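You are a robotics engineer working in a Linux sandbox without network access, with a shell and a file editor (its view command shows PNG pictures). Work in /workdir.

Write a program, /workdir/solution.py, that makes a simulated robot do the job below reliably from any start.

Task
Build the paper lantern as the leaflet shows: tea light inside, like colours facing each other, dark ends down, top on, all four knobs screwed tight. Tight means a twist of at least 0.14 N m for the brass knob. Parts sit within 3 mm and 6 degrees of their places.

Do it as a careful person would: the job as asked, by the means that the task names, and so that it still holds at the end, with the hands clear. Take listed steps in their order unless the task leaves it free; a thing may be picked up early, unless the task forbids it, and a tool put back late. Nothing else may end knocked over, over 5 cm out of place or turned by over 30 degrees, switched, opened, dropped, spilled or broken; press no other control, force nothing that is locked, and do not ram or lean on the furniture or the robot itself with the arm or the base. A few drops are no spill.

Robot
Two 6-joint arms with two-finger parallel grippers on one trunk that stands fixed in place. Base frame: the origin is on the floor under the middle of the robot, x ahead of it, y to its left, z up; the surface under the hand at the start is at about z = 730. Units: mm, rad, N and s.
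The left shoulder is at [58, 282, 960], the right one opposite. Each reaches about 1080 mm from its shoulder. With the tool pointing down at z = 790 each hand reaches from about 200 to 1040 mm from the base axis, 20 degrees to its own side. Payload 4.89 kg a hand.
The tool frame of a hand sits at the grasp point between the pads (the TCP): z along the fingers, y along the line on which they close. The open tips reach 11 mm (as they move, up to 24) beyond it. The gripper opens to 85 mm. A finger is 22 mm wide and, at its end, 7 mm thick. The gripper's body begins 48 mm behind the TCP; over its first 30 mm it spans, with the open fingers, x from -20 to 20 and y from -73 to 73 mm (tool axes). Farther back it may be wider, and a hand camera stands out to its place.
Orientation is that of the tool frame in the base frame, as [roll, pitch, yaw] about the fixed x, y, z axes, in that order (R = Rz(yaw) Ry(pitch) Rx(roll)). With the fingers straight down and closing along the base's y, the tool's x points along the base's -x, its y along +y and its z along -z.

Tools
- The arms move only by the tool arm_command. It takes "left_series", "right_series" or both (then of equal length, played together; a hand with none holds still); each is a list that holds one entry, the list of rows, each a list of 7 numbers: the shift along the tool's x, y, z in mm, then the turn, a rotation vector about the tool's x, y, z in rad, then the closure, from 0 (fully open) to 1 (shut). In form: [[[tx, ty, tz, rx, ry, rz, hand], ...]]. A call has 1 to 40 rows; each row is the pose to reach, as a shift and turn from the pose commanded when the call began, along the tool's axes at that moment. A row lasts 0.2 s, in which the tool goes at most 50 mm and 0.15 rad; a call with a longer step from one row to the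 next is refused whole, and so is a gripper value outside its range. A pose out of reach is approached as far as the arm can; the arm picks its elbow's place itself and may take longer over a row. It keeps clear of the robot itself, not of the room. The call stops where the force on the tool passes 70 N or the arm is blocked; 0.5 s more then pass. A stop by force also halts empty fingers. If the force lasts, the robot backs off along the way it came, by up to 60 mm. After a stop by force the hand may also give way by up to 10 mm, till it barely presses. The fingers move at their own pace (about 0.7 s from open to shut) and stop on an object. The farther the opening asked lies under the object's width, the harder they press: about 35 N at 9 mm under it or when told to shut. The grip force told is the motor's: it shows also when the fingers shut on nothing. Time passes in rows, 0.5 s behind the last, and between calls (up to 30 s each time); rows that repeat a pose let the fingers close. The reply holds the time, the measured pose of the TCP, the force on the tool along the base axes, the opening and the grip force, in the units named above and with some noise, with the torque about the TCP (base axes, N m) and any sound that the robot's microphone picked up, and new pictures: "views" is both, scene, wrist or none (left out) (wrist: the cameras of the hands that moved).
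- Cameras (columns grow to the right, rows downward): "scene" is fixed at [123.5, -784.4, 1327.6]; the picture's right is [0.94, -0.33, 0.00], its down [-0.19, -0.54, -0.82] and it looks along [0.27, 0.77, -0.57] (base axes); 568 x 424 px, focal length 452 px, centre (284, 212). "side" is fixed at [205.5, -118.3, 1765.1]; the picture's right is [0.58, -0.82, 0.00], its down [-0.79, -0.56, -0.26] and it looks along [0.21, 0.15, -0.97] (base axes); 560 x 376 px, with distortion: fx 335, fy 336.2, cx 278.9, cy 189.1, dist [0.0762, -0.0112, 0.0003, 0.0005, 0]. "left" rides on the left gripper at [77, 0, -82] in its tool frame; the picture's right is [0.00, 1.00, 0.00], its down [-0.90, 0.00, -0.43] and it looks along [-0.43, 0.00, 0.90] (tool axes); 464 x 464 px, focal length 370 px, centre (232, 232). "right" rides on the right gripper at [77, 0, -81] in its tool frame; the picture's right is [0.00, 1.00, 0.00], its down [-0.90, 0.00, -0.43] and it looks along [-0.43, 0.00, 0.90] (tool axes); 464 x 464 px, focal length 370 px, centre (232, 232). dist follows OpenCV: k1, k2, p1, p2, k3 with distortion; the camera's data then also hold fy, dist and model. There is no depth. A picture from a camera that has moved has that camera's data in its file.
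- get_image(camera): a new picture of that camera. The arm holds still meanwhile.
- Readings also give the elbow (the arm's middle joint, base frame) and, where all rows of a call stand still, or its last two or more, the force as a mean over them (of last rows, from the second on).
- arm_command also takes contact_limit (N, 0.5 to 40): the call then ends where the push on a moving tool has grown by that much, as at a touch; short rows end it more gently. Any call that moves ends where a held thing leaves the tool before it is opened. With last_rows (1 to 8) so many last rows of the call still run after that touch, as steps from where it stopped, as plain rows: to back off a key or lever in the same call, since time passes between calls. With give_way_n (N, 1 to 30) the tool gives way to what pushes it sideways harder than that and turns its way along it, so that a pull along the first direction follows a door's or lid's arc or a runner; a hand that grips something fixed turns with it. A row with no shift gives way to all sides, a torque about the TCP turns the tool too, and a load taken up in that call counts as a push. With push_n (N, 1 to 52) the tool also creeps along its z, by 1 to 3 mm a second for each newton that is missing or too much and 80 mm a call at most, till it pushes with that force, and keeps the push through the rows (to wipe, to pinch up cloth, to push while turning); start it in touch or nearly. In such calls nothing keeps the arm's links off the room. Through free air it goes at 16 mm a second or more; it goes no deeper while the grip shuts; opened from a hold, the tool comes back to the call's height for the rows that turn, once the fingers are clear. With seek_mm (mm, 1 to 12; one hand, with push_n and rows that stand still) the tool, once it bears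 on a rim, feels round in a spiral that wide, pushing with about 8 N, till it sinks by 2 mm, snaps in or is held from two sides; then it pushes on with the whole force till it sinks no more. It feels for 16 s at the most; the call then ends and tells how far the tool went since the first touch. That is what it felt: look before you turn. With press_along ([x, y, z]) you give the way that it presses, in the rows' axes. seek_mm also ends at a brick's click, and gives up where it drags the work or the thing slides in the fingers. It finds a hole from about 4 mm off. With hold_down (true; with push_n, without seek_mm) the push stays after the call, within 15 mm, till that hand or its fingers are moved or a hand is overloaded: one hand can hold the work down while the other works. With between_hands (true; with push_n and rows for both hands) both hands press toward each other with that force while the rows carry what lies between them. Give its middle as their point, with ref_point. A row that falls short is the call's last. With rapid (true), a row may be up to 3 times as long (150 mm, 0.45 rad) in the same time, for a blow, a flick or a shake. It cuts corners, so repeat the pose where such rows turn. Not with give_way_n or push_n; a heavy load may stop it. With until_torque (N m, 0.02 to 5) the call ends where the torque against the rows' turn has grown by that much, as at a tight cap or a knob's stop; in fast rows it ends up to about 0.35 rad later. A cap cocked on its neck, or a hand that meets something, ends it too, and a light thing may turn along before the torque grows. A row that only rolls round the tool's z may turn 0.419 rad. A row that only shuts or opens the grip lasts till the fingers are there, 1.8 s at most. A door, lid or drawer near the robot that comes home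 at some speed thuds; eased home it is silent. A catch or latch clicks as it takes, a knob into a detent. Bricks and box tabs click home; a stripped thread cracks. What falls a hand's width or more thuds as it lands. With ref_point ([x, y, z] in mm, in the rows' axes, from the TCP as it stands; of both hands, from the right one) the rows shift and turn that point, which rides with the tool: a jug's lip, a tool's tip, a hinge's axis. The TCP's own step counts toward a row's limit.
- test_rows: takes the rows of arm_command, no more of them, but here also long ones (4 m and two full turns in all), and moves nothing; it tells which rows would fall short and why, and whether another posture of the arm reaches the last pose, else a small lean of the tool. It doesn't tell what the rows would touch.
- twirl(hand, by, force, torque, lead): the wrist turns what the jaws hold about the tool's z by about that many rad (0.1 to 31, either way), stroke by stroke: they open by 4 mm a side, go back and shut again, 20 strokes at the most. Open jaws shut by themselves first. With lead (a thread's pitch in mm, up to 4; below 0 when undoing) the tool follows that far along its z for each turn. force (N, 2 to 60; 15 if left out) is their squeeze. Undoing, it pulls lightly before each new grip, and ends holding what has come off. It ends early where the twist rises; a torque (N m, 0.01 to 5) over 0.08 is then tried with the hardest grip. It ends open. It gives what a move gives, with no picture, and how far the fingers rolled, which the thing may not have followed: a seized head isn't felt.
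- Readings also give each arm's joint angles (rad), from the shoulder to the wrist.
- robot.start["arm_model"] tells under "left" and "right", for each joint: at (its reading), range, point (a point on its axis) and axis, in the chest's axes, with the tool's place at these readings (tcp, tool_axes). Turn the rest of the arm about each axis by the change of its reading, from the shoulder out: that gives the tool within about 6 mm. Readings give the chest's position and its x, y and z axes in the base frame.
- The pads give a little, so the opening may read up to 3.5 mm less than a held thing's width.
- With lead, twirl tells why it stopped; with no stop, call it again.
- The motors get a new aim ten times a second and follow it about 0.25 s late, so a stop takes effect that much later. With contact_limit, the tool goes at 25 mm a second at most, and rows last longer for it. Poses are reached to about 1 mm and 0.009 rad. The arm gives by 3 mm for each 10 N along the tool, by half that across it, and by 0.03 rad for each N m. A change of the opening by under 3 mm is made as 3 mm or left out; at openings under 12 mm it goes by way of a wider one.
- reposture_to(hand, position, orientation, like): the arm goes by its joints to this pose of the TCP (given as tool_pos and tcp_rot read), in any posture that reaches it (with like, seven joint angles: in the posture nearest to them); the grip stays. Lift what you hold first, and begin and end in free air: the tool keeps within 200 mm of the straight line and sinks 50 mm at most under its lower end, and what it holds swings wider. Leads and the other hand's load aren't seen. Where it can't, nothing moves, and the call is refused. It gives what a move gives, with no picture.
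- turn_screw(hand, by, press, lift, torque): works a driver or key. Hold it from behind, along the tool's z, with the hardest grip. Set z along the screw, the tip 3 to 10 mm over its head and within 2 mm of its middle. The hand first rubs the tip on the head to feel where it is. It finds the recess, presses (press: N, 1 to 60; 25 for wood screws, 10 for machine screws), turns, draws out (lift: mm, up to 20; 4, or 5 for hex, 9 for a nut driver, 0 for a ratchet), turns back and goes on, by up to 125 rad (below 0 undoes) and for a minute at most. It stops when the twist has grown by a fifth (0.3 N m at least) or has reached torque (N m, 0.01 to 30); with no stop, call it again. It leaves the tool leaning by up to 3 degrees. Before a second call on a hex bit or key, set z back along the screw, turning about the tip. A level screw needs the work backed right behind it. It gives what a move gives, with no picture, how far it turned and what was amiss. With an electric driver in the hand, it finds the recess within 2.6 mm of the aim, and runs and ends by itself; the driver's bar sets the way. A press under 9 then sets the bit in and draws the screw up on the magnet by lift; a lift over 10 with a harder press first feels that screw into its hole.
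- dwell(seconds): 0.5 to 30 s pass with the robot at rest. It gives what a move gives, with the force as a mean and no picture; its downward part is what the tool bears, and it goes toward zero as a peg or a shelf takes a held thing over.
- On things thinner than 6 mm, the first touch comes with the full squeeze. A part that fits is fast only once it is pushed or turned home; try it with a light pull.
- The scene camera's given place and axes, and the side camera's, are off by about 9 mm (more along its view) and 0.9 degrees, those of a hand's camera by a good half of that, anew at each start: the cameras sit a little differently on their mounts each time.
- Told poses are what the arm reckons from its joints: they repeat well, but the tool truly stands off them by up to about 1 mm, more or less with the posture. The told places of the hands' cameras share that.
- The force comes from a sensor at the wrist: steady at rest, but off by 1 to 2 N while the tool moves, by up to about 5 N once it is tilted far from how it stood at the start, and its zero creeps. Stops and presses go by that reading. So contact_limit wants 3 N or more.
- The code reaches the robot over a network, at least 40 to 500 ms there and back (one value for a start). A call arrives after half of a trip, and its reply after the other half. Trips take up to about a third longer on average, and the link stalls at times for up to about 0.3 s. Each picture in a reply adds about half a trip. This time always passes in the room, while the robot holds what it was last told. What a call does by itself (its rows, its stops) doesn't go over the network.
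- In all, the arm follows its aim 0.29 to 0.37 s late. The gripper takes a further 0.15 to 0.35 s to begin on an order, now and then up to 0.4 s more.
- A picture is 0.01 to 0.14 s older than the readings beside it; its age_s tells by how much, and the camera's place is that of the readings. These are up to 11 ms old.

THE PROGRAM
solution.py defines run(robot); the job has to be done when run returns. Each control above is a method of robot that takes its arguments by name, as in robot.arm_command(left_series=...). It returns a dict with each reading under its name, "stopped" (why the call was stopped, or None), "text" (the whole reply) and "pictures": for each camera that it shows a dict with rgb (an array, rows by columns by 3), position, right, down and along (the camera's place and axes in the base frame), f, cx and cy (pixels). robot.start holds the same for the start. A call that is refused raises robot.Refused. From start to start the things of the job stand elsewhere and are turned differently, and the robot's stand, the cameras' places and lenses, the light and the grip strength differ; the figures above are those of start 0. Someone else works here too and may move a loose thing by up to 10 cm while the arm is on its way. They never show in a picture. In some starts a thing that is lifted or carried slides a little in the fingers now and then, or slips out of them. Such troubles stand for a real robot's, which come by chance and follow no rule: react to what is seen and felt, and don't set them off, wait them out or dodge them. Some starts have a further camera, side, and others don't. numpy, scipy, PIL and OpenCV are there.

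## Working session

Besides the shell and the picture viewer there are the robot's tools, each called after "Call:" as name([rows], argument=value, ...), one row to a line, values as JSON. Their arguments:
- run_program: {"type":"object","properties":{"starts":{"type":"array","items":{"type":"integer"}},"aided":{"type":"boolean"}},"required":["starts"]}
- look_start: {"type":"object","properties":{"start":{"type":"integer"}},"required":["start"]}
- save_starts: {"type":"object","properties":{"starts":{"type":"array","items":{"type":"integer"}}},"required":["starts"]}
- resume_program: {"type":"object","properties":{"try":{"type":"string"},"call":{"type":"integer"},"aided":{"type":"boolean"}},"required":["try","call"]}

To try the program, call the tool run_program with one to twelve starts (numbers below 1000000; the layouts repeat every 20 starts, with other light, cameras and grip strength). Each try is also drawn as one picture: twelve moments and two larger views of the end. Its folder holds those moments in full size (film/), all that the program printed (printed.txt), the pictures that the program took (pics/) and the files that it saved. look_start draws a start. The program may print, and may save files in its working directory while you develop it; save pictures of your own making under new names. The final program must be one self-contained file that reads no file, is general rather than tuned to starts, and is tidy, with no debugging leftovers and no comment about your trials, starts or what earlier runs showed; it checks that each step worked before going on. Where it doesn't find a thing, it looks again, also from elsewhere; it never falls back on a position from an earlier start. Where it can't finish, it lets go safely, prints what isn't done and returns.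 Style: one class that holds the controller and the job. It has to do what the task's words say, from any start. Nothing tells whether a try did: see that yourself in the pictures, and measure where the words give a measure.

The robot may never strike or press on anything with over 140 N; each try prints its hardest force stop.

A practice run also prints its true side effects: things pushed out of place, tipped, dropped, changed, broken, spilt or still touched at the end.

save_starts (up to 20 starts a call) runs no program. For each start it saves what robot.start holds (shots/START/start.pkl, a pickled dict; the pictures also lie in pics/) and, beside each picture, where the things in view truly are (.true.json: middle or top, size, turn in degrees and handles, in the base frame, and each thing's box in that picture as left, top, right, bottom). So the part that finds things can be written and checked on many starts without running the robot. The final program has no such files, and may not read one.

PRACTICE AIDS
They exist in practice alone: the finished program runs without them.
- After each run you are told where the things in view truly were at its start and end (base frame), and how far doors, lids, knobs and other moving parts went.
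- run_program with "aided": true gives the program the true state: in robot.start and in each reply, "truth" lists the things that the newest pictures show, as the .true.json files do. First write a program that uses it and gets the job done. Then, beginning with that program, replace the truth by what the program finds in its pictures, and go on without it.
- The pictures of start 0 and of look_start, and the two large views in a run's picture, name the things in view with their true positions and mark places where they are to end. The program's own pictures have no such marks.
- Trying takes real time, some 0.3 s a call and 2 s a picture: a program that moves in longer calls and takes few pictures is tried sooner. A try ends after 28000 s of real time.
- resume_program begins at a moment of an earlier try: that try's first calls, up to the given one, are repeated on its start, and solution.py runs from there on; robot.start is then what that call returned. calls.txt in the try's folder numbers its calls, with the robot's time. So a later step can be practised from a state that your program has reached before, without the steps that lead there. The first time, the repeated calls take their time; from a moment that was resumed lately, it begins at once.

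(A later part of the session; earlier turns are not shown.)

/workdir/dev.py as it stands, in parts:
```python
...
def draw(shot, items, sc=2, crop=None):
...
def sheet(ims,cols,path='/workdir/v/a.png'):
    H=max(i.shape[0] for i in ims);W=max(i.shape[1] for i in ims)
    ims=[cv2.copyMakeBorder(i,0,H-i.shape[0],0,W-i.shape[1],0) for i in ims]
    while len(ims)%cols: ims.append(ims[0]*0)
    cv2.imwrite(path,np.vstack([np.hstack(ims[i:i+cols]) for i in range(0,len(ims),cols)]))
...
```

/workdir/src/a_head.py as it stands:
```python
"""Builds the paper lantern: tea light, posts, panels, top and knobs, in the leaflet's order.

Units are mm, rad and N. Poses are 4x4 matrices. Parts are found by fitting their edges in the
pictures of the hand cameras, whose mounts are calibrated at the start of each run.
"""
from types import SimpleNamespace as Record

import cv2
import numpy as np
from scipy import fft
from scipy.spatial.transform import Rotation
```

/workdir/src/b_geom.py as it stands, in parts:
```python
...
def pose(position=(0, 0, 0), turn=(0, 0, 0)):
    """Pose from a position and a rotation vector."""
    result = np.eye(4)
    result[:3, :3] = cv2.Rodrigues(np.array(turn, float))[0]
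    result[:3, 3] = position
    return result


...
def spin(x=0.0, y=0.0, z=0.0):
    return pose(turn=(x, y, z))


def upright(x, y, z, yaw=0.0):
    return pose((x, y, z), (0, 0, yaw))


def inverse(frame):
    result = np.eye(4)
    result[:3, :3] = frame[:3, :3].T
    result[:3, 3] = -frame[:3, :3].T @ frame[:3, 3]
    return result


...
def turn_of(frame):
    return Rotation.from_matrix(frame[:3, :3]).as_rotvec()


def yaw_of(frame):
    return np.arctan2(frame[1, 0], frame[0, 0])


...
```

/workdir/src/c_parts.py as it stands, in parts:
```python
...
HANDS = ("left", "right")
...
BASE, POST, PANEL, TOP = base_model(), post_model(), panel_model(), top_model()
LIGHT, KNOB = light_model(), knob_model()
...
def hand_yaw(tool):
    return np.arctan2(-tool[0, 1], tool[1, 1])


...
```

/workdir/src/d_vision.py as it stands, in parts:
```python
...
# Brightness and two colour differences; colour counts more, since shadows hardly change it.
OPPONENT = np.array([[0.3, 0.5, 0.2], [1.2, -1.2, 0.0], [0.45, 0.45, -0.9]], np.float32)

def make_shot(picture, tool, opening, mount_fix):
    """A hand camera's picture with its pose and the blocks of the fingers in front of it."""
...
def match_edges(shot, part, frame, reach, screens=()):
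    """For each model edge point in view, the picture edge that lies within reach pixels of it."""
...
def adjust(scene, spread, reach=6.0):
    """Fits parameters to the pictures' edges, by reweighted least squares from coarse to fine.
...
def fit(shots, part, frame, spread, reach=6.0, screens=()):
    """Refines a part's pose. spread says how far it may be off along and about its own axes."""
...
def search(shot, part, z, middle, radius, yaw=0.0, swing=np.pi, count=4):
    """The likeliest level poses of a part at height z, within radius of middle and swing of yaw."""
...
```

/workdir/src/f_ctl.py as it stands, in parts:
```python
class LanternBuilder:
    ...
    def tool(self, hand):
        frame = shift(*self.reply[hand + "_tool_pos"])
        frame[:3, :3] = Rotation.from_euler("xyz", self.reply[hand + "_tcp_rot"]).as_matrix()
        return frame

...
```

Call:
run_program(starts=[0,5,9,13,26,47], aided=true)

```text
start 0: the program ran to its end; ended at 102 s after 61 calls; force stops 0; side effects: none; picture: runs/006_start0/film.png
truly, at the start (base frame, mm): lantern base middle [368.0, -22.0, 802.0], turned -113.0 degrees; battery tea light middle [396.0, -275.0, 756.0], turned -93.0 degrees; grooved post middle [465.0, -203.0, 793.0], turned -93.0 degrees; grooved post middle [462.0, -253.0, 793.0], turned -93.0 degrees; grooved post middle [460.0, -303.0, 793.0], turned -93.0 degrees; grooved post middle [457.0, -353.0, 793.0], turned -93.0 degrees; orange paper panel middle [316.0, 176.0, 790.0], turned -87.0 degrees; pink paper panel middle [361.0, 178.0, 790.0], turned -87.0 degrees; orange paper panel middle [406.0, 180.0, 790.0], turned -87.0 degrees; pink paper panel middle [451.0, 182.0, 790.0], turned -87.0 degrees; lantern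 top middle [546.0, 3.0, 753.0], turned -92.0 degrees; brass knob middle [338.0, -197.0, 749.0], turned -93.0 degrees; brass knob middle [545.0, -250.0, 741.0], turned 116.0 degrees; brass knob middle [239.0, -392.0, 741.0], turned -152.0 degrees; brass knob middle [225.0, -326.0, 741.0], turned 133.0 degrees; post holder middle [399.0, -275.0, 749.0], turned -93.0 degrees
truly, at the end (base frame, mm): lantern base middle [368.0, -22.0, 802.0], turned -113.0 degrees; battery tea light middle [396.0, -275.0, 756.0], turned -93.0 degrees; grooved post middle [465.0, -203.0, 793.0], turned -93.0 degrees; grooved post middle [462.0, -253.0, 793.0], turned -93.0 degrees; grooved post middle [460.0, -303.0, 793.0], turned -93.0 degrees; grooved post middle [457.0, -353.0, 793.0], turned -93.0 degrees; orange paper panel middle [316.0, 176.0, 790.0], turned -87.0 degrees; pink paper panel middle [361.0, 178.0, 790.0], turned -87.0 degrees; orange paper panel middle [406.0, 180.0, 790.0], turned -87.0 degrees; pink paper panel middle [451.0, 182.0, 790.0], turned -87.0 degrees; lantern top middle [546.0, 3.0, 753.0], turned -92.0 degrees; brass knob middle [338.0, -197.0, 749.0], turned -93.0 degrees; brass knob middle [545.0, -250.0, 741.0], turned 116.0 degrees; brass knob middle [239.0, -392.0, 741.0], turned -152.0 degrees; brass knob middle [225.0, -326.0, 741.0], turned 133.0 degrees; orange t-shirt middle [601.0, 553.0, 766.0], its own corners (two of the hem, then the upper outer ends) [[605.0, 474.0, 735.0], [597.0, 546.0, 735.0], [699.0, 602.0, 735.0], [524.0, 498.0, 735.0]], the middle of its top edge [624.0, 637.0, 739.0], 21% lying open
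right 450 -300 True
right 520 0 True
right 0 0.445 True
right 1.5 0 True
right 0 0 True
right 0 -0.3 True
right 0 0 True
right -1.5 0 True
left 500 230 True
left 520 0 True
left 0 0.445 True
left 1.5 0 True
left 0 0 True
left 0 -0.3 True
left 0 0 True
left -1.5 0 True

start 5: the program ran to its end; ended at 91 s after 61 calls; force stops 0; side effects: none; picture: runs/006_start5/film.png
truly, at the start (base frame, mm): lantern base middle [519.0, -44.0, 802.0], turned -66.0 degrees; battery tea light middle [537.0, -280.0, 756.0], turned -90.0 degrees; grooved post middle [602.0, -205.0, 793.0], turned -90.0 degrees; grooved post middle [602.0, -255.0, 793.0], turned -90.0 degrees; grooved post middle [602.0, -305.0, 793.0], turned -90.0 degrees; grooved post middle [602.0, -355.0, 793.0], turned -90.0 degrees; orange paper panel middle [465.0, 178.0, 790.0], turned -89.0 degrees; pink paper panel middle [510.0, 179.0, 790.0], turned -89.0 degrees; orange paper panel middle [555.0, 180.0, 790.0], turned -89.0 degrees; pink paper panel middle [600.0, 181.0, 790.0], turned -89.0 degrees; lantern top middle [700.0, 1.0, 753.0], turned -90.0 degrees; brass knob middle [475.0, -205.0, 749.0], turned -90.0 degrees; brass knob middle [677.0, -316.0, 741.0], turned 102.0 degrees; brass knob middle [435.0, -430.0, 741.0], turned 84.0 degrees; brass knob middle [387.0, -383.0, 740.0], turned -79.0 degrees; panel holder middle [533.0, 180.0, 748.0], turned -89.0 degrees
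truly, at the end (base frame, mm): lantern base middle [519.0, -44.0, 802.0], turned -66.0 degrees; battery tea light middle [537.0, -280.0, 756.0], turned -90.0 degrees; grooved post middle [602.0, -205.0, 793.0], turned -90.0 degrees; grooved post middle [602.0, -255.0, 793.0], turned -90.0 degrees; grooved post middle [602.0, -305.0, 793.0], turned -90.0 degrees; grooved post middle [602.0, -355.0, 793.0], turned -90.0 degrees; orange paper panel middle [465.0, 178.0, 790.0], turned -89.0 degrees; pink paper panel middle [510.0, 179.0, 790.0], turned -89.0 degrees; orange paper panel middle [555.0, 180.0, 790.0], turned -89.0 degrees; pink paper panel middle [600.0, 181.0, 790.0], turned -89.0 degrees; lantern top middle [700.0, 1.0, 753.0], turned -90.0 degrees; brass knob middle [475.0, -205.0, 749.0], turned -90.0 degrees; brass knob middle [677.0, -316.0, 741.0], turned 102.0 degrees; brass knob middle [435.0, -430.0, 741.0], turned 84.0 degrees; brass knob middle [387.0, -383.0, 740.0], turned -79.0 degrees; post holder middle [540.0, -280.0, 749.0], turned -90.0 degrees
right 450 -300 True
right 520 0 True
right 0 0.445 True
right 1.5 0 True
right 0 0 True
right 0 -0.3 True
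right 0 0 True
right -1.5 0 True
left 500 230 True
left 520 0 True
left 0 0.445 True
left 1.5 0 True
left 0 0 True
left 0 -0.3 True
left 0 0 True
left -1.5 0 True

start 9: the program ran to its end; ended at 84 s after 61 calls; force stops 0; side effects: none; picture: runs/006_start9/film.png
truly, at the start (base frame, mm): lantern base middle [422.0, 15.0, 802.0], turned -101.0 degrees; battery tea light middle [437.0, -230.0, 756.0], turned -90.0 degrees; grooved post middle [502.0, -155.0, 793.0], turned -90.0 degrees; grooved post middle [502.0, -205.0, 793.0], turned -90.0 degrees; grooved post middle [502.0, -255.0, 793.0], turned -90.0 degrees; grooved post middle [502.0, -305.0, 793.0], turned -90.0 degrees; orange paper panel middle [373.0, 228.0, 790.0], turned -81.0 degrees; pink paper panel middle [418.0, 235.0, 790.0], turned -81.0 degrees; orange paper panel middle [462.0, 242.0, 790.0], turned -81.0 degrees; pink paper panel middle [507.0, 249.0, 790.0], turned -81.0 degrees; lantern top middle [589.0, 68.0, 753.0], turned -90.0 degrees; brass knob middle [375.0, -155.0, 749.0], turned -90.0 degrees; brass knob middle [586.0, -224.0, 741.0], turned -22.0 degrees; brass knob middle [534.0, -314.0, 749.0], turned -90.0 degrees; brass knob middle [287.0, -215.0, 741.0], turned -20.0 degrees; post holder middle [440.0, -230.0, 749.0], turned -90.0 degrees
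truly, at the end (base frame, mm): lantern base middle [422.0, 15.0, 802.0], turned -101.0 degrees; battery tea light middle [437.0, -230.0, 756.0], turned -90.0 degrees; grooved post middle [502.0, -155.0, 793.0], turned -90.0 degrees; grooved post middle [502.0, -205.0, 793.0], turned -90.0 degrees; grooved post middle [502.0, -255.0, 793.0], turned -90.0 degrees; grooved post middle [502.0, -305.0, 793.0], turned -90.0 degrees; orange paper panel middle [373.0, 228.0, 790.0], turned -81.0 degrees; pink paper panel middle [418.0, 235.0, 790.0], turned -81.0 degrees; orange paper panel middle [462.0, 242.0, 790.0], turned -81.0 degrees; pink paper panel middle [507.0, 249.0, 790.0], turned -81.0 degrees; lantern top middle [589.0, 68.0, 753.0], turned -90.0 degrees; brass knob middle [375.0, -155.0, 749.0], turned -90.0 degrees; brass knob middle [586.0, -224.0, 741.0], turned -22.0 degrees; brass knob middle [534.0, -314.0, 749.0], turned -90.0 degrees; brass knob middle [287.0, -215.0, 741.0], turned -20.0 degrees; orange t-shirt middle [651.0, 603.0, 766.0], its own corners (two of the hem, then the upper outer ends) [[655.0, 524.0, 735.0], [647.0, 596.0, 735.0], [749.0, 652.0, 735.0], [574.0, 548.0, 735.0]], the middle of its top edge [674.0, 687.0, 739.0], 21% lying open
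right 450 -300 True
right 520 0 True
right 0 0.445 True
right 1.5 0 True
right 0 0 True
right 0 -0.3 True
right 0 0 True
right -1.5 0 True
left 500 230 True
left 520 0 True
left 0 0.445 True
left 1.5 0 True
left 0 0 True
left 0 -0.3 True
left 0 0 True
left -1.5 0 True

start 13: the program ran to its end; ended at 83 s after 61 calls; force stops 0; side effects: none; picture: runs/006_start13/film.png
truly, at the start (base frame, mm): lantern base middle [573.0, 49.0, 802.0], turned -97.0 degrees; battery tea light middle [587.0, -180.0, 756.0], turned -90.0 degrees; grooved post middle [652.0, -105.0, 793.0], turned -90.0 degrees; grooved post middle [652.0, -155.0, 793.0], turned -90.0 degrees; grooved post middle [652.0, -205.0, 793.0], turned -90.0 degrees; grooved post middle [652.0, -255.0, 793.0], turned -90.0 degrees; orange paper panel middle [527.0, 300.0, 790.0], turned -94.0 degrees; pink paper panel middle [572.0, 297.0, 790.0], turned -94.0 degrees; orange paper panel middle [616.0, 294.0, 790.0], turned -94.0 degrees; pink paper panel middle [661.0, 291.0, 790.0], turned -94.0 degrees; lantern top middle [756.0, 102.0, 753.0], turned -92.0 degrees; brass knob middle [525.0, -105.0, 749.0], turned -90.0 degrees; brass knob middle [442.0, -265.0, 741.0], turned 167.0 degrees; brass knob middle [456.0, -180.0, 741.0], turned -62.0 degrees; brass knob middle [562.0, -243.0, 749.0], turned -172.0 degrees; panel holder middle [594.0, 296.0, 748.0], turned -94.0 degrees
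truly, at the end (base frame, mm): lantern base middle [573.0, 49.0, 802.0], turned -97.0 degrees; battery tea light middle [587.0, -180.0, 756.0], turned -90.0 degrees; grooved post middle [652.0, -105.0, 793.0], turned -90.0 degrees; grooved post middle [652.0, -155.0, 793.0], turned -90.0 degrees; grooved post middle [652.0, -205.0, 793.0], turned -90.0 degrees; grooved post middle [652.0, -255.0, 793.0], turned -90.0 degrees; orange paper panel middle [527.0, 300.0, 790.0], turned -94.0 degrees; pink paper panel middle [572.0, 297.0, 790.0], turned -94.0 degrees; orange paper panel middle [616.0, 294.0, 790.0], turned -94.0 degrees; pink paper panel middle [661.0, 291.0, 790.0], turned -94.0 degrees; lantern top middle [756.0, 102.0, 753.0], turned -92.0 degrees; brass knob middle [525.0, -105.0, 749.0], turned -90.0 degrees; brass knob middle [442.0, -265.0, 741.0], turned 167.0 degrees; brass knob middle [456.0, -180.0, 741.0], turned -62.0 degrees; brass knob middle [562.0, -243.0, 749.0], turned -172.0 degrees; panel holder middle [594.0, 296.0, 748.0], turned -94.0 degrees
right 450 -300 True
right 520 0 True
right 0 0.445 True
right 1.5 0 True
right 0 0 True
right 0 -0.3 True
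right 0 0 True
right -1.5 0 True
left 500 230 True
left 520 0 True
left 0 0.445 True
left 1.5 0 True
left 0 0 True
left 0 -0.3 True
left 0 0 True
left -1.5 0 True

start 26: the program ran to its end; ended at 82 s after 61 calls; force stops 0; side effects: none; picture: runs/006_start26/film.png
truly, at the start (base frame, mm): lantern base middle [383.0, -64.0, 802.0], turned -96.0 degrees; battery tea light middle [387.0, -330.0, 756.0], turned -90.0 degrees; grooved post middle [452.0, -255.0, 793.0], turned -90.0 degrees; grooved post middle [452.0, -305.0, 793.0], turned -90.0 degrees; grooved post middle [452.0, -355.0, 793.0], turned -90.0 degrees; grooved post middle [452.0, -405.0, 793.0], turned -90.0 degrees; orange paper panel middle [335.0, 167.0, 790.0], turned -114.0 degrees; pink paper panel middle [376.0, 149.0, 790.0], turned -114.0 degrees; orange paper panel middle [417.0, 131.0, 790.0], turned -114.0 degrees; pink paper panel middle [459.0, 112.0, 790.0], turned -114.0 degrees; lantern top middle [562.0, -44.0, 753.0], turned -91.0 degrees; brass knob middle [325.0, -255.0, 749.0], turned -90.0 degrees; brass knob middle [594.0, -307.0, 741.0], turned 156.0 degrees; brass knob middle [424.0, -487.0, 741.0], turned -42.0 degrees; brass knob middle [250.0, -387.0, 741.0], turned -27.0 degrees; post holder middle [390.0, -330.0, 749.0], turned -90.0 degrees
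truly, at the end (base frame, mm): lantern base middle [383.0, -64.0, 802.0], turned -96.0 degrees; battery tea light middle [387.0, -330.0, 756.0], turned -90.0 degrees; grooved post middle [452.0, -255.0, 793.0], turned -90.0 degrees; grooved post middle [452.0, -305.0, 793.0], turned -90.0 degrees; grooved post middle [452.0, -355.0, 793.0], turned -90.0 degrees; grooved post middle [452.0, -405.0, 793.0], turned -90.0 degrees; orange paper panel middle [335.0, 167.0, 790.0], turned -114.0 degrees; pink paper panel middle [376.0, 149.0, 790.0], turned -114.0 degrees; orange paper panel middle [417.0, 131.0, 790.0], turned -114.0 degrees; pink paper panel middle [459.0, 112.0, 790.0], turned -114.0 degrees; lantern top middle [562.0, -44.0, 753.0], turned -91.0 degrees; brass knob middle [325.0, -255.0, 749.0], turned -90.0 degrees; brass knob middle [594.0, -307.0, 741.0], turned 156.0 degrees; brass knob middle [424.0, -487.0, 741.0], turned -42.0 degrees; brass knob middle [250.0, -387.0, 741.0], turned -27.0 degrees; orange t-shirt middle [600.0, 503.0, 766.0], its own corners (two of the hem, then the upper outer ends) [[605.0, 424.0, 735.0], [597.0, 496.0, 735.0], [699.0, 553.0, 735.0], [524.0, 448.0, 735.0]], the middle of its top edge [623.0, 587.0, 739.0], 21% lying open
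right 450 -300 True
right 520 0 True
right 0 0.445 True
right 1.5 0 True
right 0 0 True
right 0 -0.3 True
right 0 0 True
right -1.5 0 True
left 500 230 True
left 520 0 True
left 0 0.445 True
left 1.5 0 True
left 0 0 True
left 0 -0.3 True
left 0 0 True
left -1.5 0 True

start 47: the program ran to its end; ended at 102 s after 61 calls; force stops 0; side effects: none; picture: runs/006_start47/film.png
truly, at the start (base frame, mm): lantern base middle [519.0, 1.0, 802.0], turned -60.0 degrees; battery tea light middle [537.0, -230.0, 756.0], turned -90.0 degrees; grooved post middle [602.0, -155.0, 793.0], turned -90.0 degrees; grooved post middle [602.0, -205.0, 793.0], turned -90.0 degrees; grooved post middle [602.0, -255.0, 793.0], turned -90.0 degrees; grooved post middle [602.0, -305.0, 793.0], turned -90.0 degrees; orange paper panel middle [467.0, 216.0, 790.0], turned -72.0 degrees; pink paper panel middle [510.0, 230.0, 790.0], turned -72.0 degrees; orange paper panel middle [553.0, 244.0, 790.0], turned -72.0 degrees; pink paper panel middle [596.0, 258.0, 790.0], turned -72.0 degrees; lantern top middle [700.0, 50.0, 753.0], turned -90.0 degrees; brass knob middle [475.0, -155.0, 749.0], turned -90.0 degrees; brass knob middle [445.0, -381.0, 741.0], turned -163.0 degrees; brass knob middle [389.0, -253.0, 741.0], turned 96.0 degrees; brass knob middle [770.0, -211.0, 741.0], turned 29.0 degrees; panel holder middle [531.0, 237.0, 748.0], turned -72.0 degrees
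truly, at the end (base frame, mm): lantern base middle [519.0, 1.0, 802.0], turned -60.0 degrees; battery tea light middle [537.0, -230.0, 756.0], turned -90.0 degrees; grooved post middle [602.0, -155.0, 793.0], turned -90.0 degrees; grooved post middle [602.0, -205.0, 793.0], turned -90.0 degrees; grooved post middle [602.0, -255.0, 793.0], turned -90.0 degrees; grooved post middle [602.0, -305.0, 793.0], turned -90.0 degrees; orange paper panel middle [467.0, 216.0, 790.0], turned -72.0 degrees; pink paper panel middle [510.0, 230.0, 790.0], turned -72.0 degrees; orange paper panel middle [553.0, 244.0, 790.0], turned -72.0 degrees; pink paper panel middle [596.0, 258.0, 790.0], turned -72.0 degrees; lantern top middle [700.0, 50.0, 753.0], turned -90.0 degrees; brass knob middle [475.0, -155.0, 749.0], turned -90.0 degrees; brass knob middle [445.0, -381.0, 741.0], turned -163.0 degrees; brass knob middle [389.0, -253.0, 741.0], turned 96.0 degrees; brass knob middle [770.0, -211.0, 741.0], turned 29.0 degrees; panel holder middle [531.0, 237.0, 748.0], turned -72.0 degrees
right 450 -300 True
right 520 0 True
right 0 0.445 True
right 1.5 0 True
right 0 0 True
right 0 -0.3 True
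right 0 0 True
right -1.5 0 True
left 500 230 True
left 520 0 True
left 0 0.445 True
left 1.5 0 True
left 0 0 True
left 0 -0.3 True
left 0 0 True
left -1.5 0 True
```

```bash
cd /workdir; cat >> src/d_vision.py <<'EOF'

def find(shot, part, z, middle, radius, yaw=0.0, swing=np.pi, screens=(), slack=0.0, count=4):
    """Searches for a part that stands level at height z and fits it; the best candidates first.
    slack lets height and tilt give way, for a camera that isn't calibrated yet."""
    spread = [3, 3, 0.3 + 5 * slack, 0.015 * slack, 0.015 * slack, 0.05 * (part.period > 0.1)]
    fits = [fit([shot], part, hit.frame, spread, 3.5, screens)
            for hit in search(shot, part, z, middle, radius, yaw, swing, count)]
    return sorted(fits, key=lambda result: -result.count)


def recast(shot, mount_fix):
    return Record(**{**vars(shot), "camera": shot.told @ mount_fix})


def solve_mount(shots, frames):
    """The camera's true place on its mount, from the base's apparent poses in several shots.
    Gives the correction to the told camera pose, the base's pose and each shot's support."""
    relative = [inverse(shot.camera) @ frame for shot, frame in zip(shots, frames)]
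    start = upright(*np.median([frame[:3, 3] for frame in frames], axis=0), yaw_of(frames[0]))

    def unpack(values):
        return pose(values[:3], values[3:6]), start @ upright(*values[6:])

    def errors(values):
        fix, base = unpack(values)
        gaps = [inverse(base) @ shot.told @ fix @ seen for shot, seen in zip(shots, relative)]
        return np.concatenate([*(np.append(gap[:3, 3], 150 * turn_of(gap)) for gap in gaps),
                               values[:3] / 20, values[3:6] * 20])

    rough = least_squares(errors, np.zeros(10), loss="soft_l1", f_scale=0.5).x

    def scene(values):
        fix, base = unpack(rough + values)
        return [(recast(shot, fix), BASE, base, ()) for shot in shots]

    fix, base = unpack(rough + adjust(scene, [3, 3, 3, 0.01, 0.01, 0.01, 3, 3, 3, 0.01], 3.5).values)
    return fix, base, [support(recast(shot, fix), BASE, base) for shot in shots]


def support(shot, part, frame, screens=()):
    """The share of a part's edges in view that the picture shows where they should be."""
    match = match_edges(shot, part, frame, 1.5, screens)
    return np.sum(match.weight * (np.abs(match.offset) < 1.0)) / max(len(match.weight), 1)

EOF
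sed -i 's/^from scipy import fft/from scipy import fft\nfrom scipy.optimize import least_squares/' src/a_head.py
cat >> dev.py <<'EOF'
def load_run(d):
    out=[]
    for f in sorted(glob.glob(d+'/s[0-9]*.pkl')):
        k=pickle.load(open(f,'rb')); s=make_shot(k['pic'],k['tool'],k['opening'],k['fix']); s.meta=k; s.name=f; out.append(s)
    return out
def load_shot(f):
    k=pickle.load(open(f,'rb')); s=make_shot(k['pic'],k['tool'],k['opening'],k['fix']); s.meta=k; s.name=f; return s
EOF
cat > g3.py <<'EOF'
from dev import *
FIX={}
for d in sorted(glob.glob('runs/006_*')):
    S=load_run(d); print(d)
    for hand in HANDS:
        sv=[s for s in S if s.meta['hand']==hand and s.meta['tag']=='survey'][1]
        t=time.time()
        c=find(sv,BASE,730,sv.camera[:3,3],300,slack=1); t1=time.time()-t
        ct=find(sv,TOP,730,sv.camera[:3,3],300,slack=1)
        B=c[0].frame
        sh=[s for s in S if s.meta['hand']==hand and s.meta['tag']=='calib']
        fr=[find(s,BASE,730,B[:3,3],25,yaw_of(B),0.08,slack=1,count=2)[0] for s in sh]
        t=time.time()
        fix,base,sup=solve_mount(sh,[f.frame for f in fr]); FIX[d,hand]=fix,base
        print(' ',hand,[(round(k.support,2),int(k.count)) for k in c[:2]+ct[:2]].__repr__().replace('np.float32','').replace('np.float64',''),'%.1f %.1f'%(t1,time.time()-t),'fix',fix[:3,3],turn_of(fix)*1000,'base',base[:3,3],'%.2f'%np.degrees(yaw_of(base)),np.round(sup,2))
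pickle.dump(FIX,open('fix6.pkl','wb'))
EOF
python3 g3.py
```

```text
runs/006_start0
  left [((0.97), 351), ((0.56), 181), ((0.91), 333), ((0.49), 178)] 0.8 0.3 fix [3.796 0.758 2.041] [  5.247 -14.535   7.861] base [368.822 -23.83  731.552] -23.23 [0.89 0.96 0.98 0.97 0.97 0.98]
  right [((0.96), 349), ((0.52), 189), ((0.9), 326), ((0.47), 168)] 0.8 0.1 fix [-1.113  1.842  0.497] [ 8.359  1.477 -0.086] base [368.458 -23.604 730.011] -23.29 [0.92 0.96 0.98 0.97 0.98 0.97]
runs/006_start13
  left [((0.97), 334), ((0.56), 190), ((0.87), 233), ((0.52), 154)] 0.5 0.1 fix [1.331 1.393 2.955] [-2.233 -8.527  2.068] base [573.251  47.894 731.644] -7.34 [0.98 0.97 0.97 0.96 0.97 0.95]
  right [((0.96), 325), ((0.55), 186), ((0.9), 276), ((0.48), 146)] 0.5 0.3 fix [ 0.722  5.14  -2.055] [-9.541  8.65   3.672] base [573.258  48.433 730.679] -7.31 [0.97 0.96 0.97 0.95 0.95 0.94]
runs/006_start26
  left [((0.94), 344), ((0.48), 176), ((0.87), 317), ((0.45), 163)] 0.8 0.3 fix [-1.769 -2.801 -0.302] [ 15.104 -10.813  -4.44 ] base [382.697 -63.227 731.124] -5.77 [0.96 0.93 0.94 0.95 0.93 0.95]
  right [((0.95), 353), ((0.5), 187), ((0.91), 332), ((0.51), 184)] 0.8 0.2 fix [3.132 2.235 5.157] [10.03  -6.509 -0.957] base [383.055 -64.422 730.302] -5.79 [0.97 0.96 0.96 0.95 0.94 0.97]
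runs/006_start47
  left [((0.92), 297), ((0.48), 156), ((0.9), 319), ((0.5), 176)] 0.8 0.3 fix [-3.769  3.254 -5.575] [ 1.256 11.675  0.785] base [520.178   1.489 731.588] 30.00 [0.92 0.98 0.95 0.95 0.92 0.96]
  right [((0.88), 290), ((0.51), 165), ((0.8), 282), ((0.39), 138)] 0.8 0.2 fix [-0.953 -0.935 -6.949] [ 0.678 -5.44   1.794] base [519.232   1.376 730.642] 30.16 [0.88 0.97 0.94 0.92 0.94 0.89]
runs/006_start5
  left [((0.93), 306), ((0.55), 193), ((0.92), 333), ((0.51), 183)] 0.8 0.2 fix [-4.239 -0.359 -3.092] [11.733 -4.465  5.776] base [518.448 -45.194 731.715] 23.41 [0.95 0.99 0.96 0.97 0.98 0.96]
  right [((0.92), 306), ((0.53), 188), ((0.92), 335), ((0.49), 178)] 0.8 0.2 fix [-3.266 -0.185  5.834] [ 5.074 -0.982  1.566] base [518.544 -44.753 730.635] 23.55 [0.94 0.97 0.96 0.97 0.96 0.95]
runs/006_start9
  left [((0.96), 332), ((0.52), 182), ((0.91), 327), ((0.57), 206)] 0.6 0.1 fix [ 0.815 -2.238  9.268] [ 2.413 -7.269 -1.873] base [421.858  14.316 731.917] -11.13 [0.99 0.96 0.98 0.96 0.97 0.97]
  right [((0.96), 335), ((0.51), 178), ((0.9), 325), ((0.49), 175)] 0.5 0.2 fix [-1.852  2.072  4.621] [ 9.807 -4.594  2.9  ] base [422.244  15.033 730.621] -11.23 [0.98 0.96 0.98 0.96 0.97 0.95]
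```

```bash
cd /workdir; cat > g4.py <<'EOF'
from dev import *
FIX=pickle.load(open('fix6.pkl','rb'))
ims=[]
M={'grooved post':(POST,8),'battery tea light':(LIGHT,8),'brass knob':(KNOB,0),'orange paper panel':(PANEL,8),'pink paper panel':(PANEL,8),'lantern top':(TOP,0)}
for d in sorted(glob.glob('runs/006_*')):
    S=load_run(d); print(d)
    for s in S:
        tag=s.meta['tag']
        if tag not in M: continue
        fix,base=FIX[d,s.meta['hand']]; s=recast(s,fix); part,dz=M[tag]
        c=find(s,part,base[2,3]-0.6+dz,s.tool[:3,3],15,hand_yaw(s.tool),0.15)
        if not c: print('   none',tag); continue
        sp=[2,2,4,0,0,.05] if part.period>0.1 else [2,2,4,0,0,0]
        if part in (POST,PANEL): sp=[2,2,4,.02,.02,.05]
        r=fit([s],part,c[0].frame,sp,3.5)
        if d[-1] in '05': print('  ',tag[:8],[round(float(k.support),2) for k in c],'%.2f'%r.support,r.frame[:3,3]-[*s.tool[:2,3],base[2,3]],turn_of(spin(z=-yaw_of(r.frame))@r.frame)[:2]*1000,r.sigma[:3])
        if d.endswith('t5') : ims.append(draw(s,[(part,r.frame)],2,450 if part is not TOP else 450))
        elif d.endswith('t9') and 'knob' in tag: ims.append(draw(s,[(part,r.frame)],3,450))
sheet([ims[i] for i in (0,1,2,3,4,5,6,7,8,9)],5)
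S=load_run('runs/006_start9')+load_run('runs/006_start47')
sheet([s.rgb.astype(np.uint8)[:,:,::-1] for s in S if s.meta['tag']=='survey'],4,'v/b.png')
EOF
python3 g4.py
```

```text
runs/006_start0
   grooved  [0.94, 0.91, 0.87, 0.85] 0.91 [1.608 0.272 4.342] [-0.649  6.964] [0.403 0.266 1.282]
   grooved  [0.88, 0.88, 0.85, 0.85] 0.96 [1.273 0.103 4.563] [-0.526  8.531] [0.341 0.209 0.926]Traceback (most recent call last):
  File "/workdir/g4.py", line 14, in <module>
    if part in (POST,PANEL): sp=[2,2,4,.02,.02,.05]
       ^^^^^^^^^^^^^^^^^^^^
ValueError: operands could not be broadcast together with shapes (336,6) (48,6) 
```

View /workdir/v/a.png

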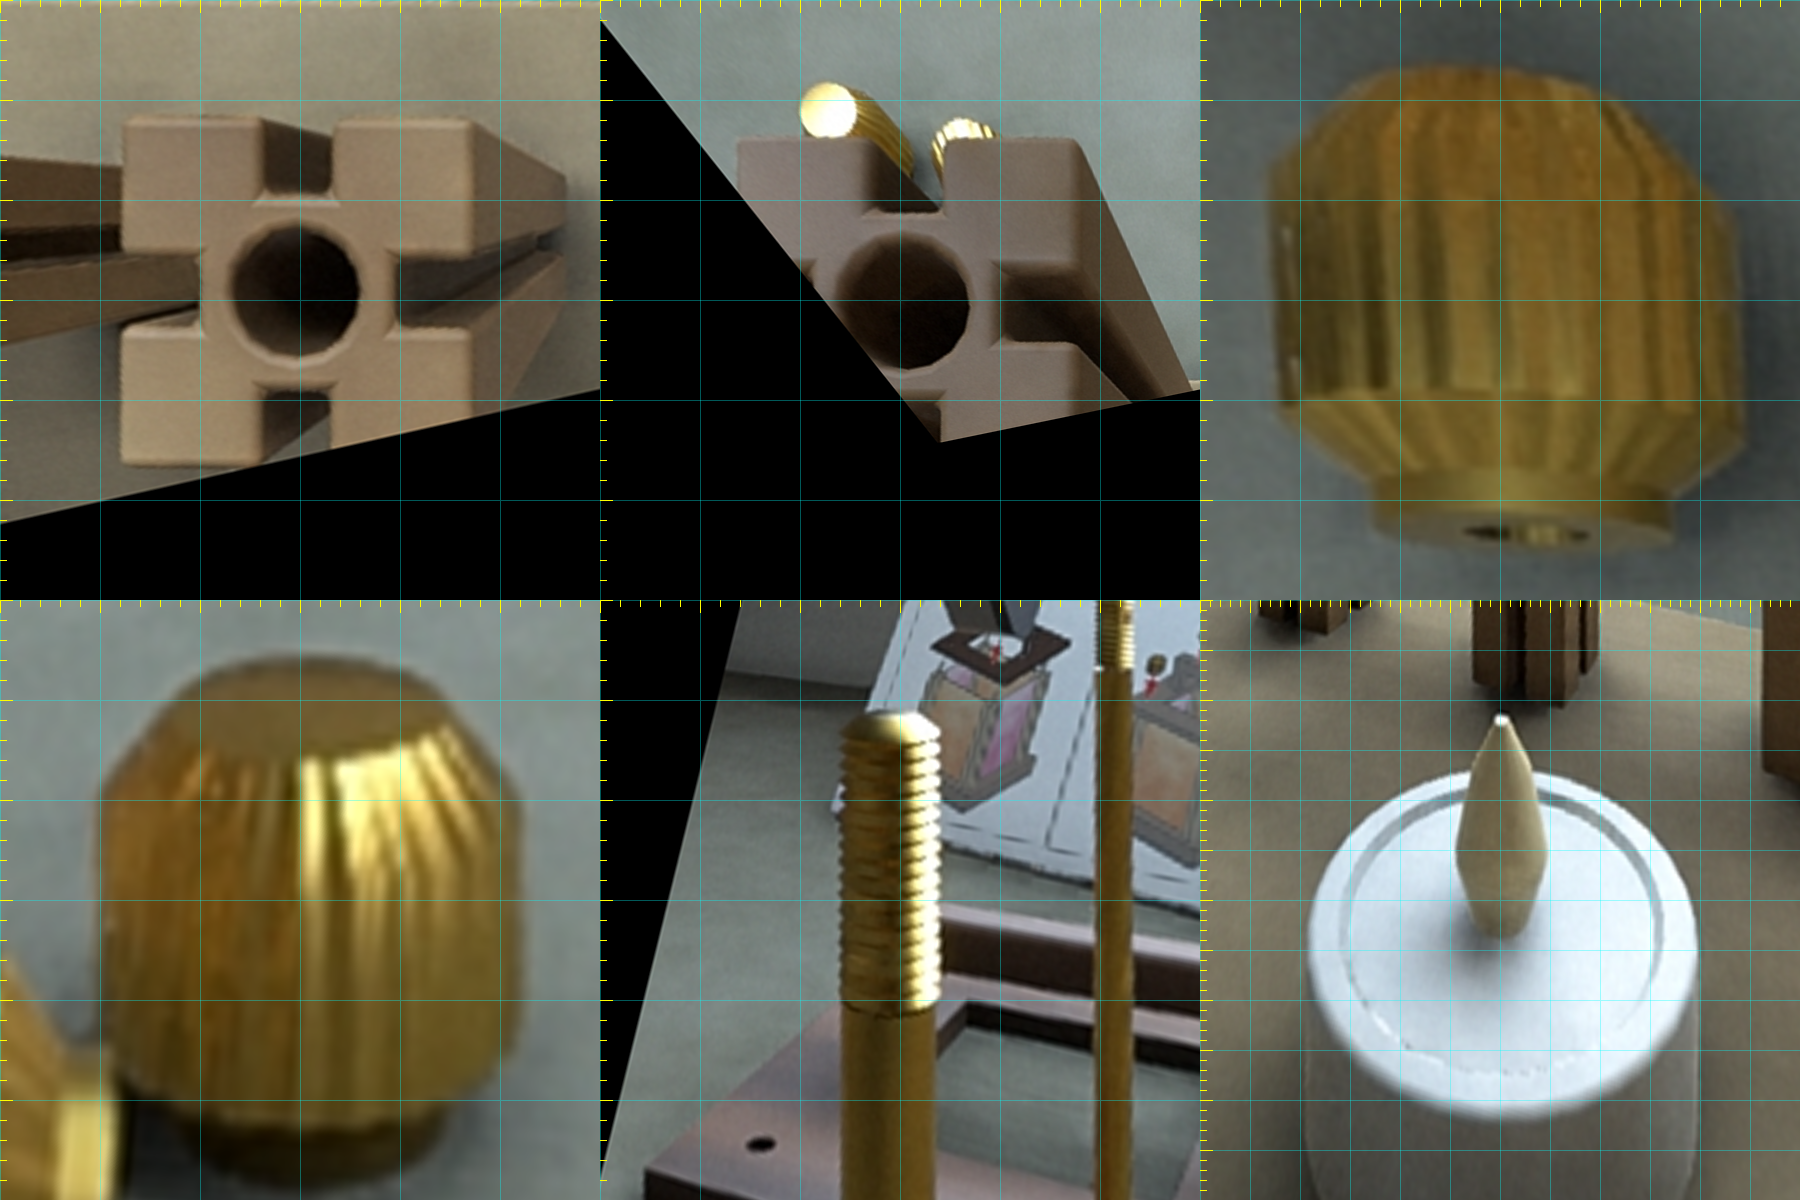

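View /workdir/v/b.png

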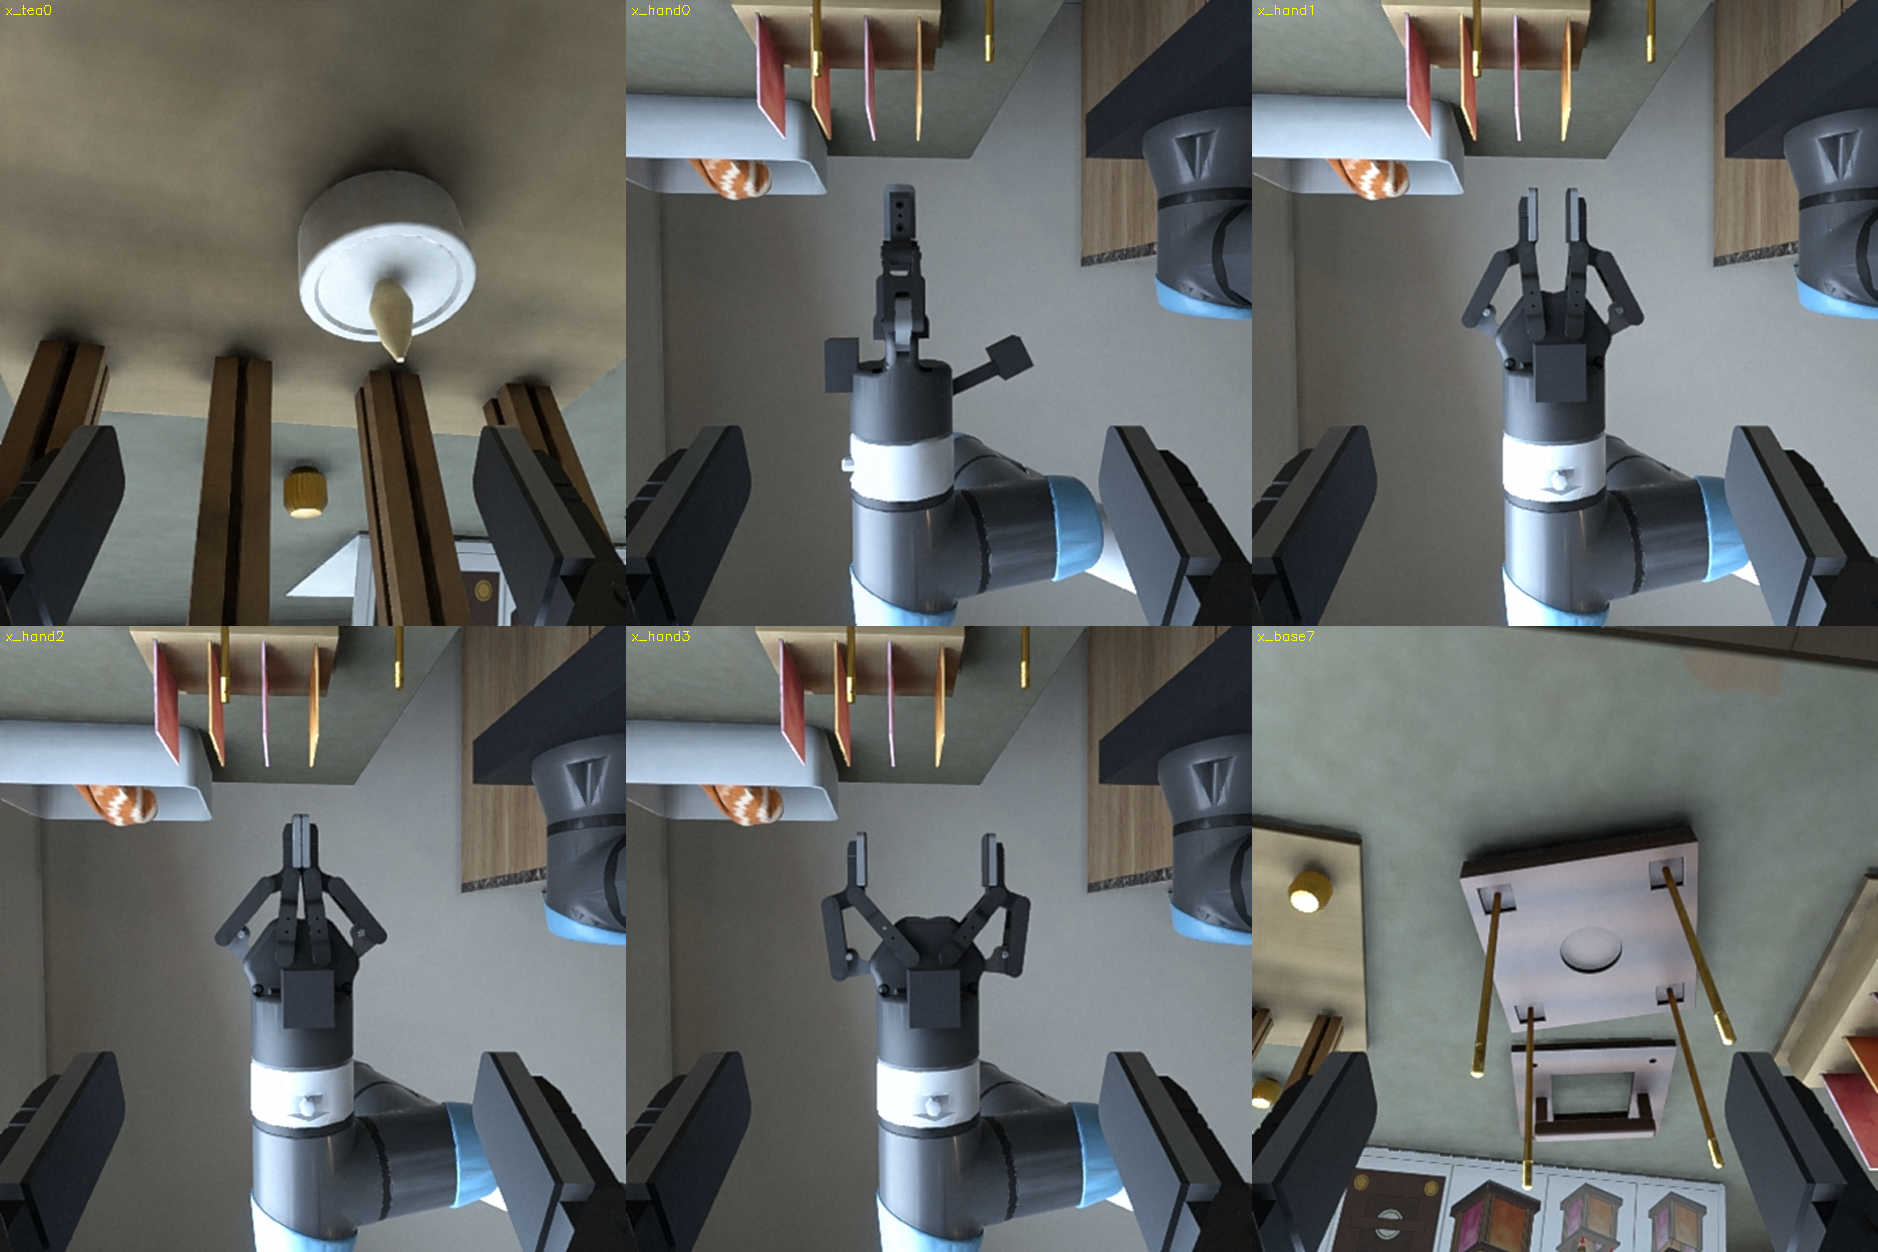

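```bash
cd /workdir; sed -i 's/if part in (POST,PANEL)/if part is POST or part is PANEL/' g4.py; python3 g4.py; cat > g5.py <<'EOF'
from dev import *
FIX=pickle.load(open('fix6.pkl','rb'))
from copy import deepcopy
def scaled(m,sx,sy):
    m=deepcopy(m); k=np.array([sx,sy,1]); m.edges[:,:3]*=k; m.blocks=[b*k for b in m.blocks]; return m
for tag,part in (('grooved post',POST),('orange paper panel',PANEL),('pink paper panel',PANEL)):
  for d in sorted(glob.glob('runs/006_*')):
    S=[s for s in load_run(d) if s.meta['tag']==tag]
    fix,base=FIX[d,S[0].meta['hand']]; S=[recast(s,fix) for s in S]
    f=find(S[1],part,base[2,3]+7.4,S[1].tool[:3,3],15,hand_yaw(S[1].tool),0.15)[0].frame
    o=[]
    for k in ((0.95,0.965,0.98,1.0) if part is POST else (0.7,0.85,1,1.15)):
        r=fit(S,scaled(part,k if part is POST else 1,k),f,[2,2,4,.02,.02,.05],3.5)
        o.append('%.3f: %.2f z%.1f'%(k,r.support,r.frame[2,3]-base[2,3]))
    print(tag,*o,sep=' | ')
EOF
python3 g5.py
```

```text
runs/006_start0
   grooved  [0.94, 0.91, 0.87, 0.85] 0.91 [1.608 0.272 4.342] [-0.649  6.964] [0.403 0.266 1.282]
   grooved  [0.88, 0.88, 0.85, 0.85] 0.96 [1.273 0.103 4.563] [-0.526  8.531] [0.341 0.209 0.926]
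   battery  [1.0, 1.0, 1.0, 0.66] 1.00 [ 0.049 -0.207  5.654] [0. 0.] [0.417 0.152 1.383]
   brass kn [1.0, 1.0, 0.33, 0.25] 1.00 [-14.337  -4.221  -1.862] [0. 0.] [0.754 0.287 2.991]
   orange p [0.86, 0.86, 0.72, 0.67] 0.91 [ 1.072 -3.484  6.678] [  0.198 -15.174] [0.517 0.129 0.715]
   orange p [0.86, 0.85, 0.71, 0.65] 0.85 [ 0.423 -4.073  6.335] [ -2.659 -20.062] [0.359 0.139 0.457]
   pink pap [0.88, 0.87, 0.71, 0.68] 0.86 [ 0.961 -2.454  6.389] [  0.891 -14.314] [0.476 0.144 0.704]
   pink pap [0.87, 0.62, 0.62, 0.62] 0.90 [ 1.633 -2.801  6.424] [  3.813 -17.297] [0.602 0.127 0.525]
   lantern  [0.96, 0.53, 0.53, 0.31] 0.97 [ 0.672 -0.537  0.52 ] [0. 0.] [0.098 0.062 0.263]
runs/006_start13
runs/006_start26
runs/006_start47
runs/006_start5
   grooved  [0.96, 0.95, 0.94, 0.94] 0.97 [ 0.642 -0.332  4.138] [-1.764  6.594] [0.382 0.223 1.141]
   grooved  [0.94, 0.94, 0.94, 0.94] 0.97 [ 0.616 -0.049  4.859] [-1.885  8.543] [0.333 0.192 0.742]
   battery  [1.0, 1.0, 0.64, 0.62] 1.00 [ 0.294 -0.682  6.437] [0. 0.] [0.411 0.151 1.331]
   brass kn [0.71, 0.62, 0.62, 0.62] 0.67 [-0.68   0.562 -0.158] [0. 0.] [0.924 0.341 3.218]
   orange p [0.84, 0.82, 0.77, 0.6] 0.88 [ 0.761 -2.181  6.763] [  2.809 -16.824] [0.615 0.148 0.761]
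   orange p [0.87, 0.86, 0.83, 0.63] 0.86 [-0.079  0.278  7.429] [ 2.235 -0.642] [1.456 0.139 0.941]
   pink pap [0.82, 0.81, 0.61, 0.59] 0.95 [ 2.018 -2.319  6.818] [ 16.661 -19.374] [0.582 0.169 0.749]
   pink pap [0.87, 0.86, 0.84, 0.59] 0.87 [ 0.122 -0.074  7.474] [ 0.954 -0.539] [1.423 0.132 0.911]
   lantern  [0.96, 0.52, 0.5, 0.35] 0.97 [0.079 0.697 1.225] [0. 0.] [0.09  0.06  0.251]
runs/006_start9
grooved post | 0.950: 0.94 z9.4 | 0.965: 0.95 z8.4 | 0.980: 0.95 z7.0 | 1.000: 0.95 z5.2
grooved post | 0.950: 0.94 z9.0 | 0.965: 0.95 z7.5 | 0.980: 0.96 z6.3 | 1.000: 0.95 z4.7
grooved post | 0.950: 0.97 z9.0 | 0.965: 0.98 z7.9 | 0.980: 0.97 z7.0 | 1.000: 0.96 z5.4
grooved post | 0.950: 0.91 z8.5 | 0.965: 0.93 z7.2 | 0.980: 0.94 z6.1 | 1.000: 0.93 z4.2
grooved post | 0.950: 0.95 z9.4 | 0.965: 0.95 z8.5 | 0.980: 0.95 z7.6 | 1.000: 0.95 z6.3
grooved post | 0.950: 0.94 z8.9 | 0.965: 0.96 z7.6 | 0.980: 0.97 z6.5 | 1.000: 0.96 z4.8
orange paper panel | 0.700: 0.72 z7.8 | 0.850: 0.82 z8.2 | 1.000: 0.88 z6.9 | 1.150: 0.91 z6.7
orange paper panel | 0.700: 0.69 z6.4 | 0.850: 0.90 z6.6 | 1.000: 0.94 z6.4 | 1.150: 0.96 z6.1
orange paper panel | 0.700: 0.69 z6.2 | 0.850: 0.75 z6.2 | 1.000: 0.90 z6.3 | 1.150: 0.95 z6.0
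orange paper panel | 0.700: 0.63 z6.8 | 0.850: 0.79 z6.5 | 1.000: 0.84 z6.3 | 1.150: 0.85 z6.2
orange paper panel | 0.700: 0.71 z6.3 | 0.850: 0.85 z6.3 | 1.000: 0.87 z6.1 | 1.150: 0.88 z6.3
orange paper panel | 0.700: 0.69 z6.9 | 0.850: 0.81 z7.0 | 1.000: 0.87 z6.6 | 1.150: 0.86 z6.5
pink paper panel | 0.700: 0.71 z6.5 | 0.850: 0.87 z6.6 | 1.000: 0.85 z6.5 | 1.150: 0.96 z6.5
pink paper panel | 0.700: 0.69 z6.4 | 0.850: 0.91 z6.4 | 1.000: 0.96 z6.3 | 1.150: 0.96 z6.2
pink paper panel | 0.700: 0.55 z7.4 | 0.850: 0.62 z7.6 | 1.000: 0.82 z7.7 | 1.150: 0.93 z6.1
pink paper panel | 0.700: 0.60 z8.7 | 0.850: 0.81 z9.2 | 1.000: 0.86 z9.1 | 1.150: 0.86 z6.4
pink paper panel | 0.700: 0.71 z6.3 | 0.850: 0.84 z6.7 | 1.000: 0.86 z6.3 | 1.150: 0.85 z6.2
pink paper panel | 0.700: 0.61 z6.8 | 0.850: 0.87 z7.5 | 1.000: 0.88 z6.5 | 1.150: 0.91 z6.3
```

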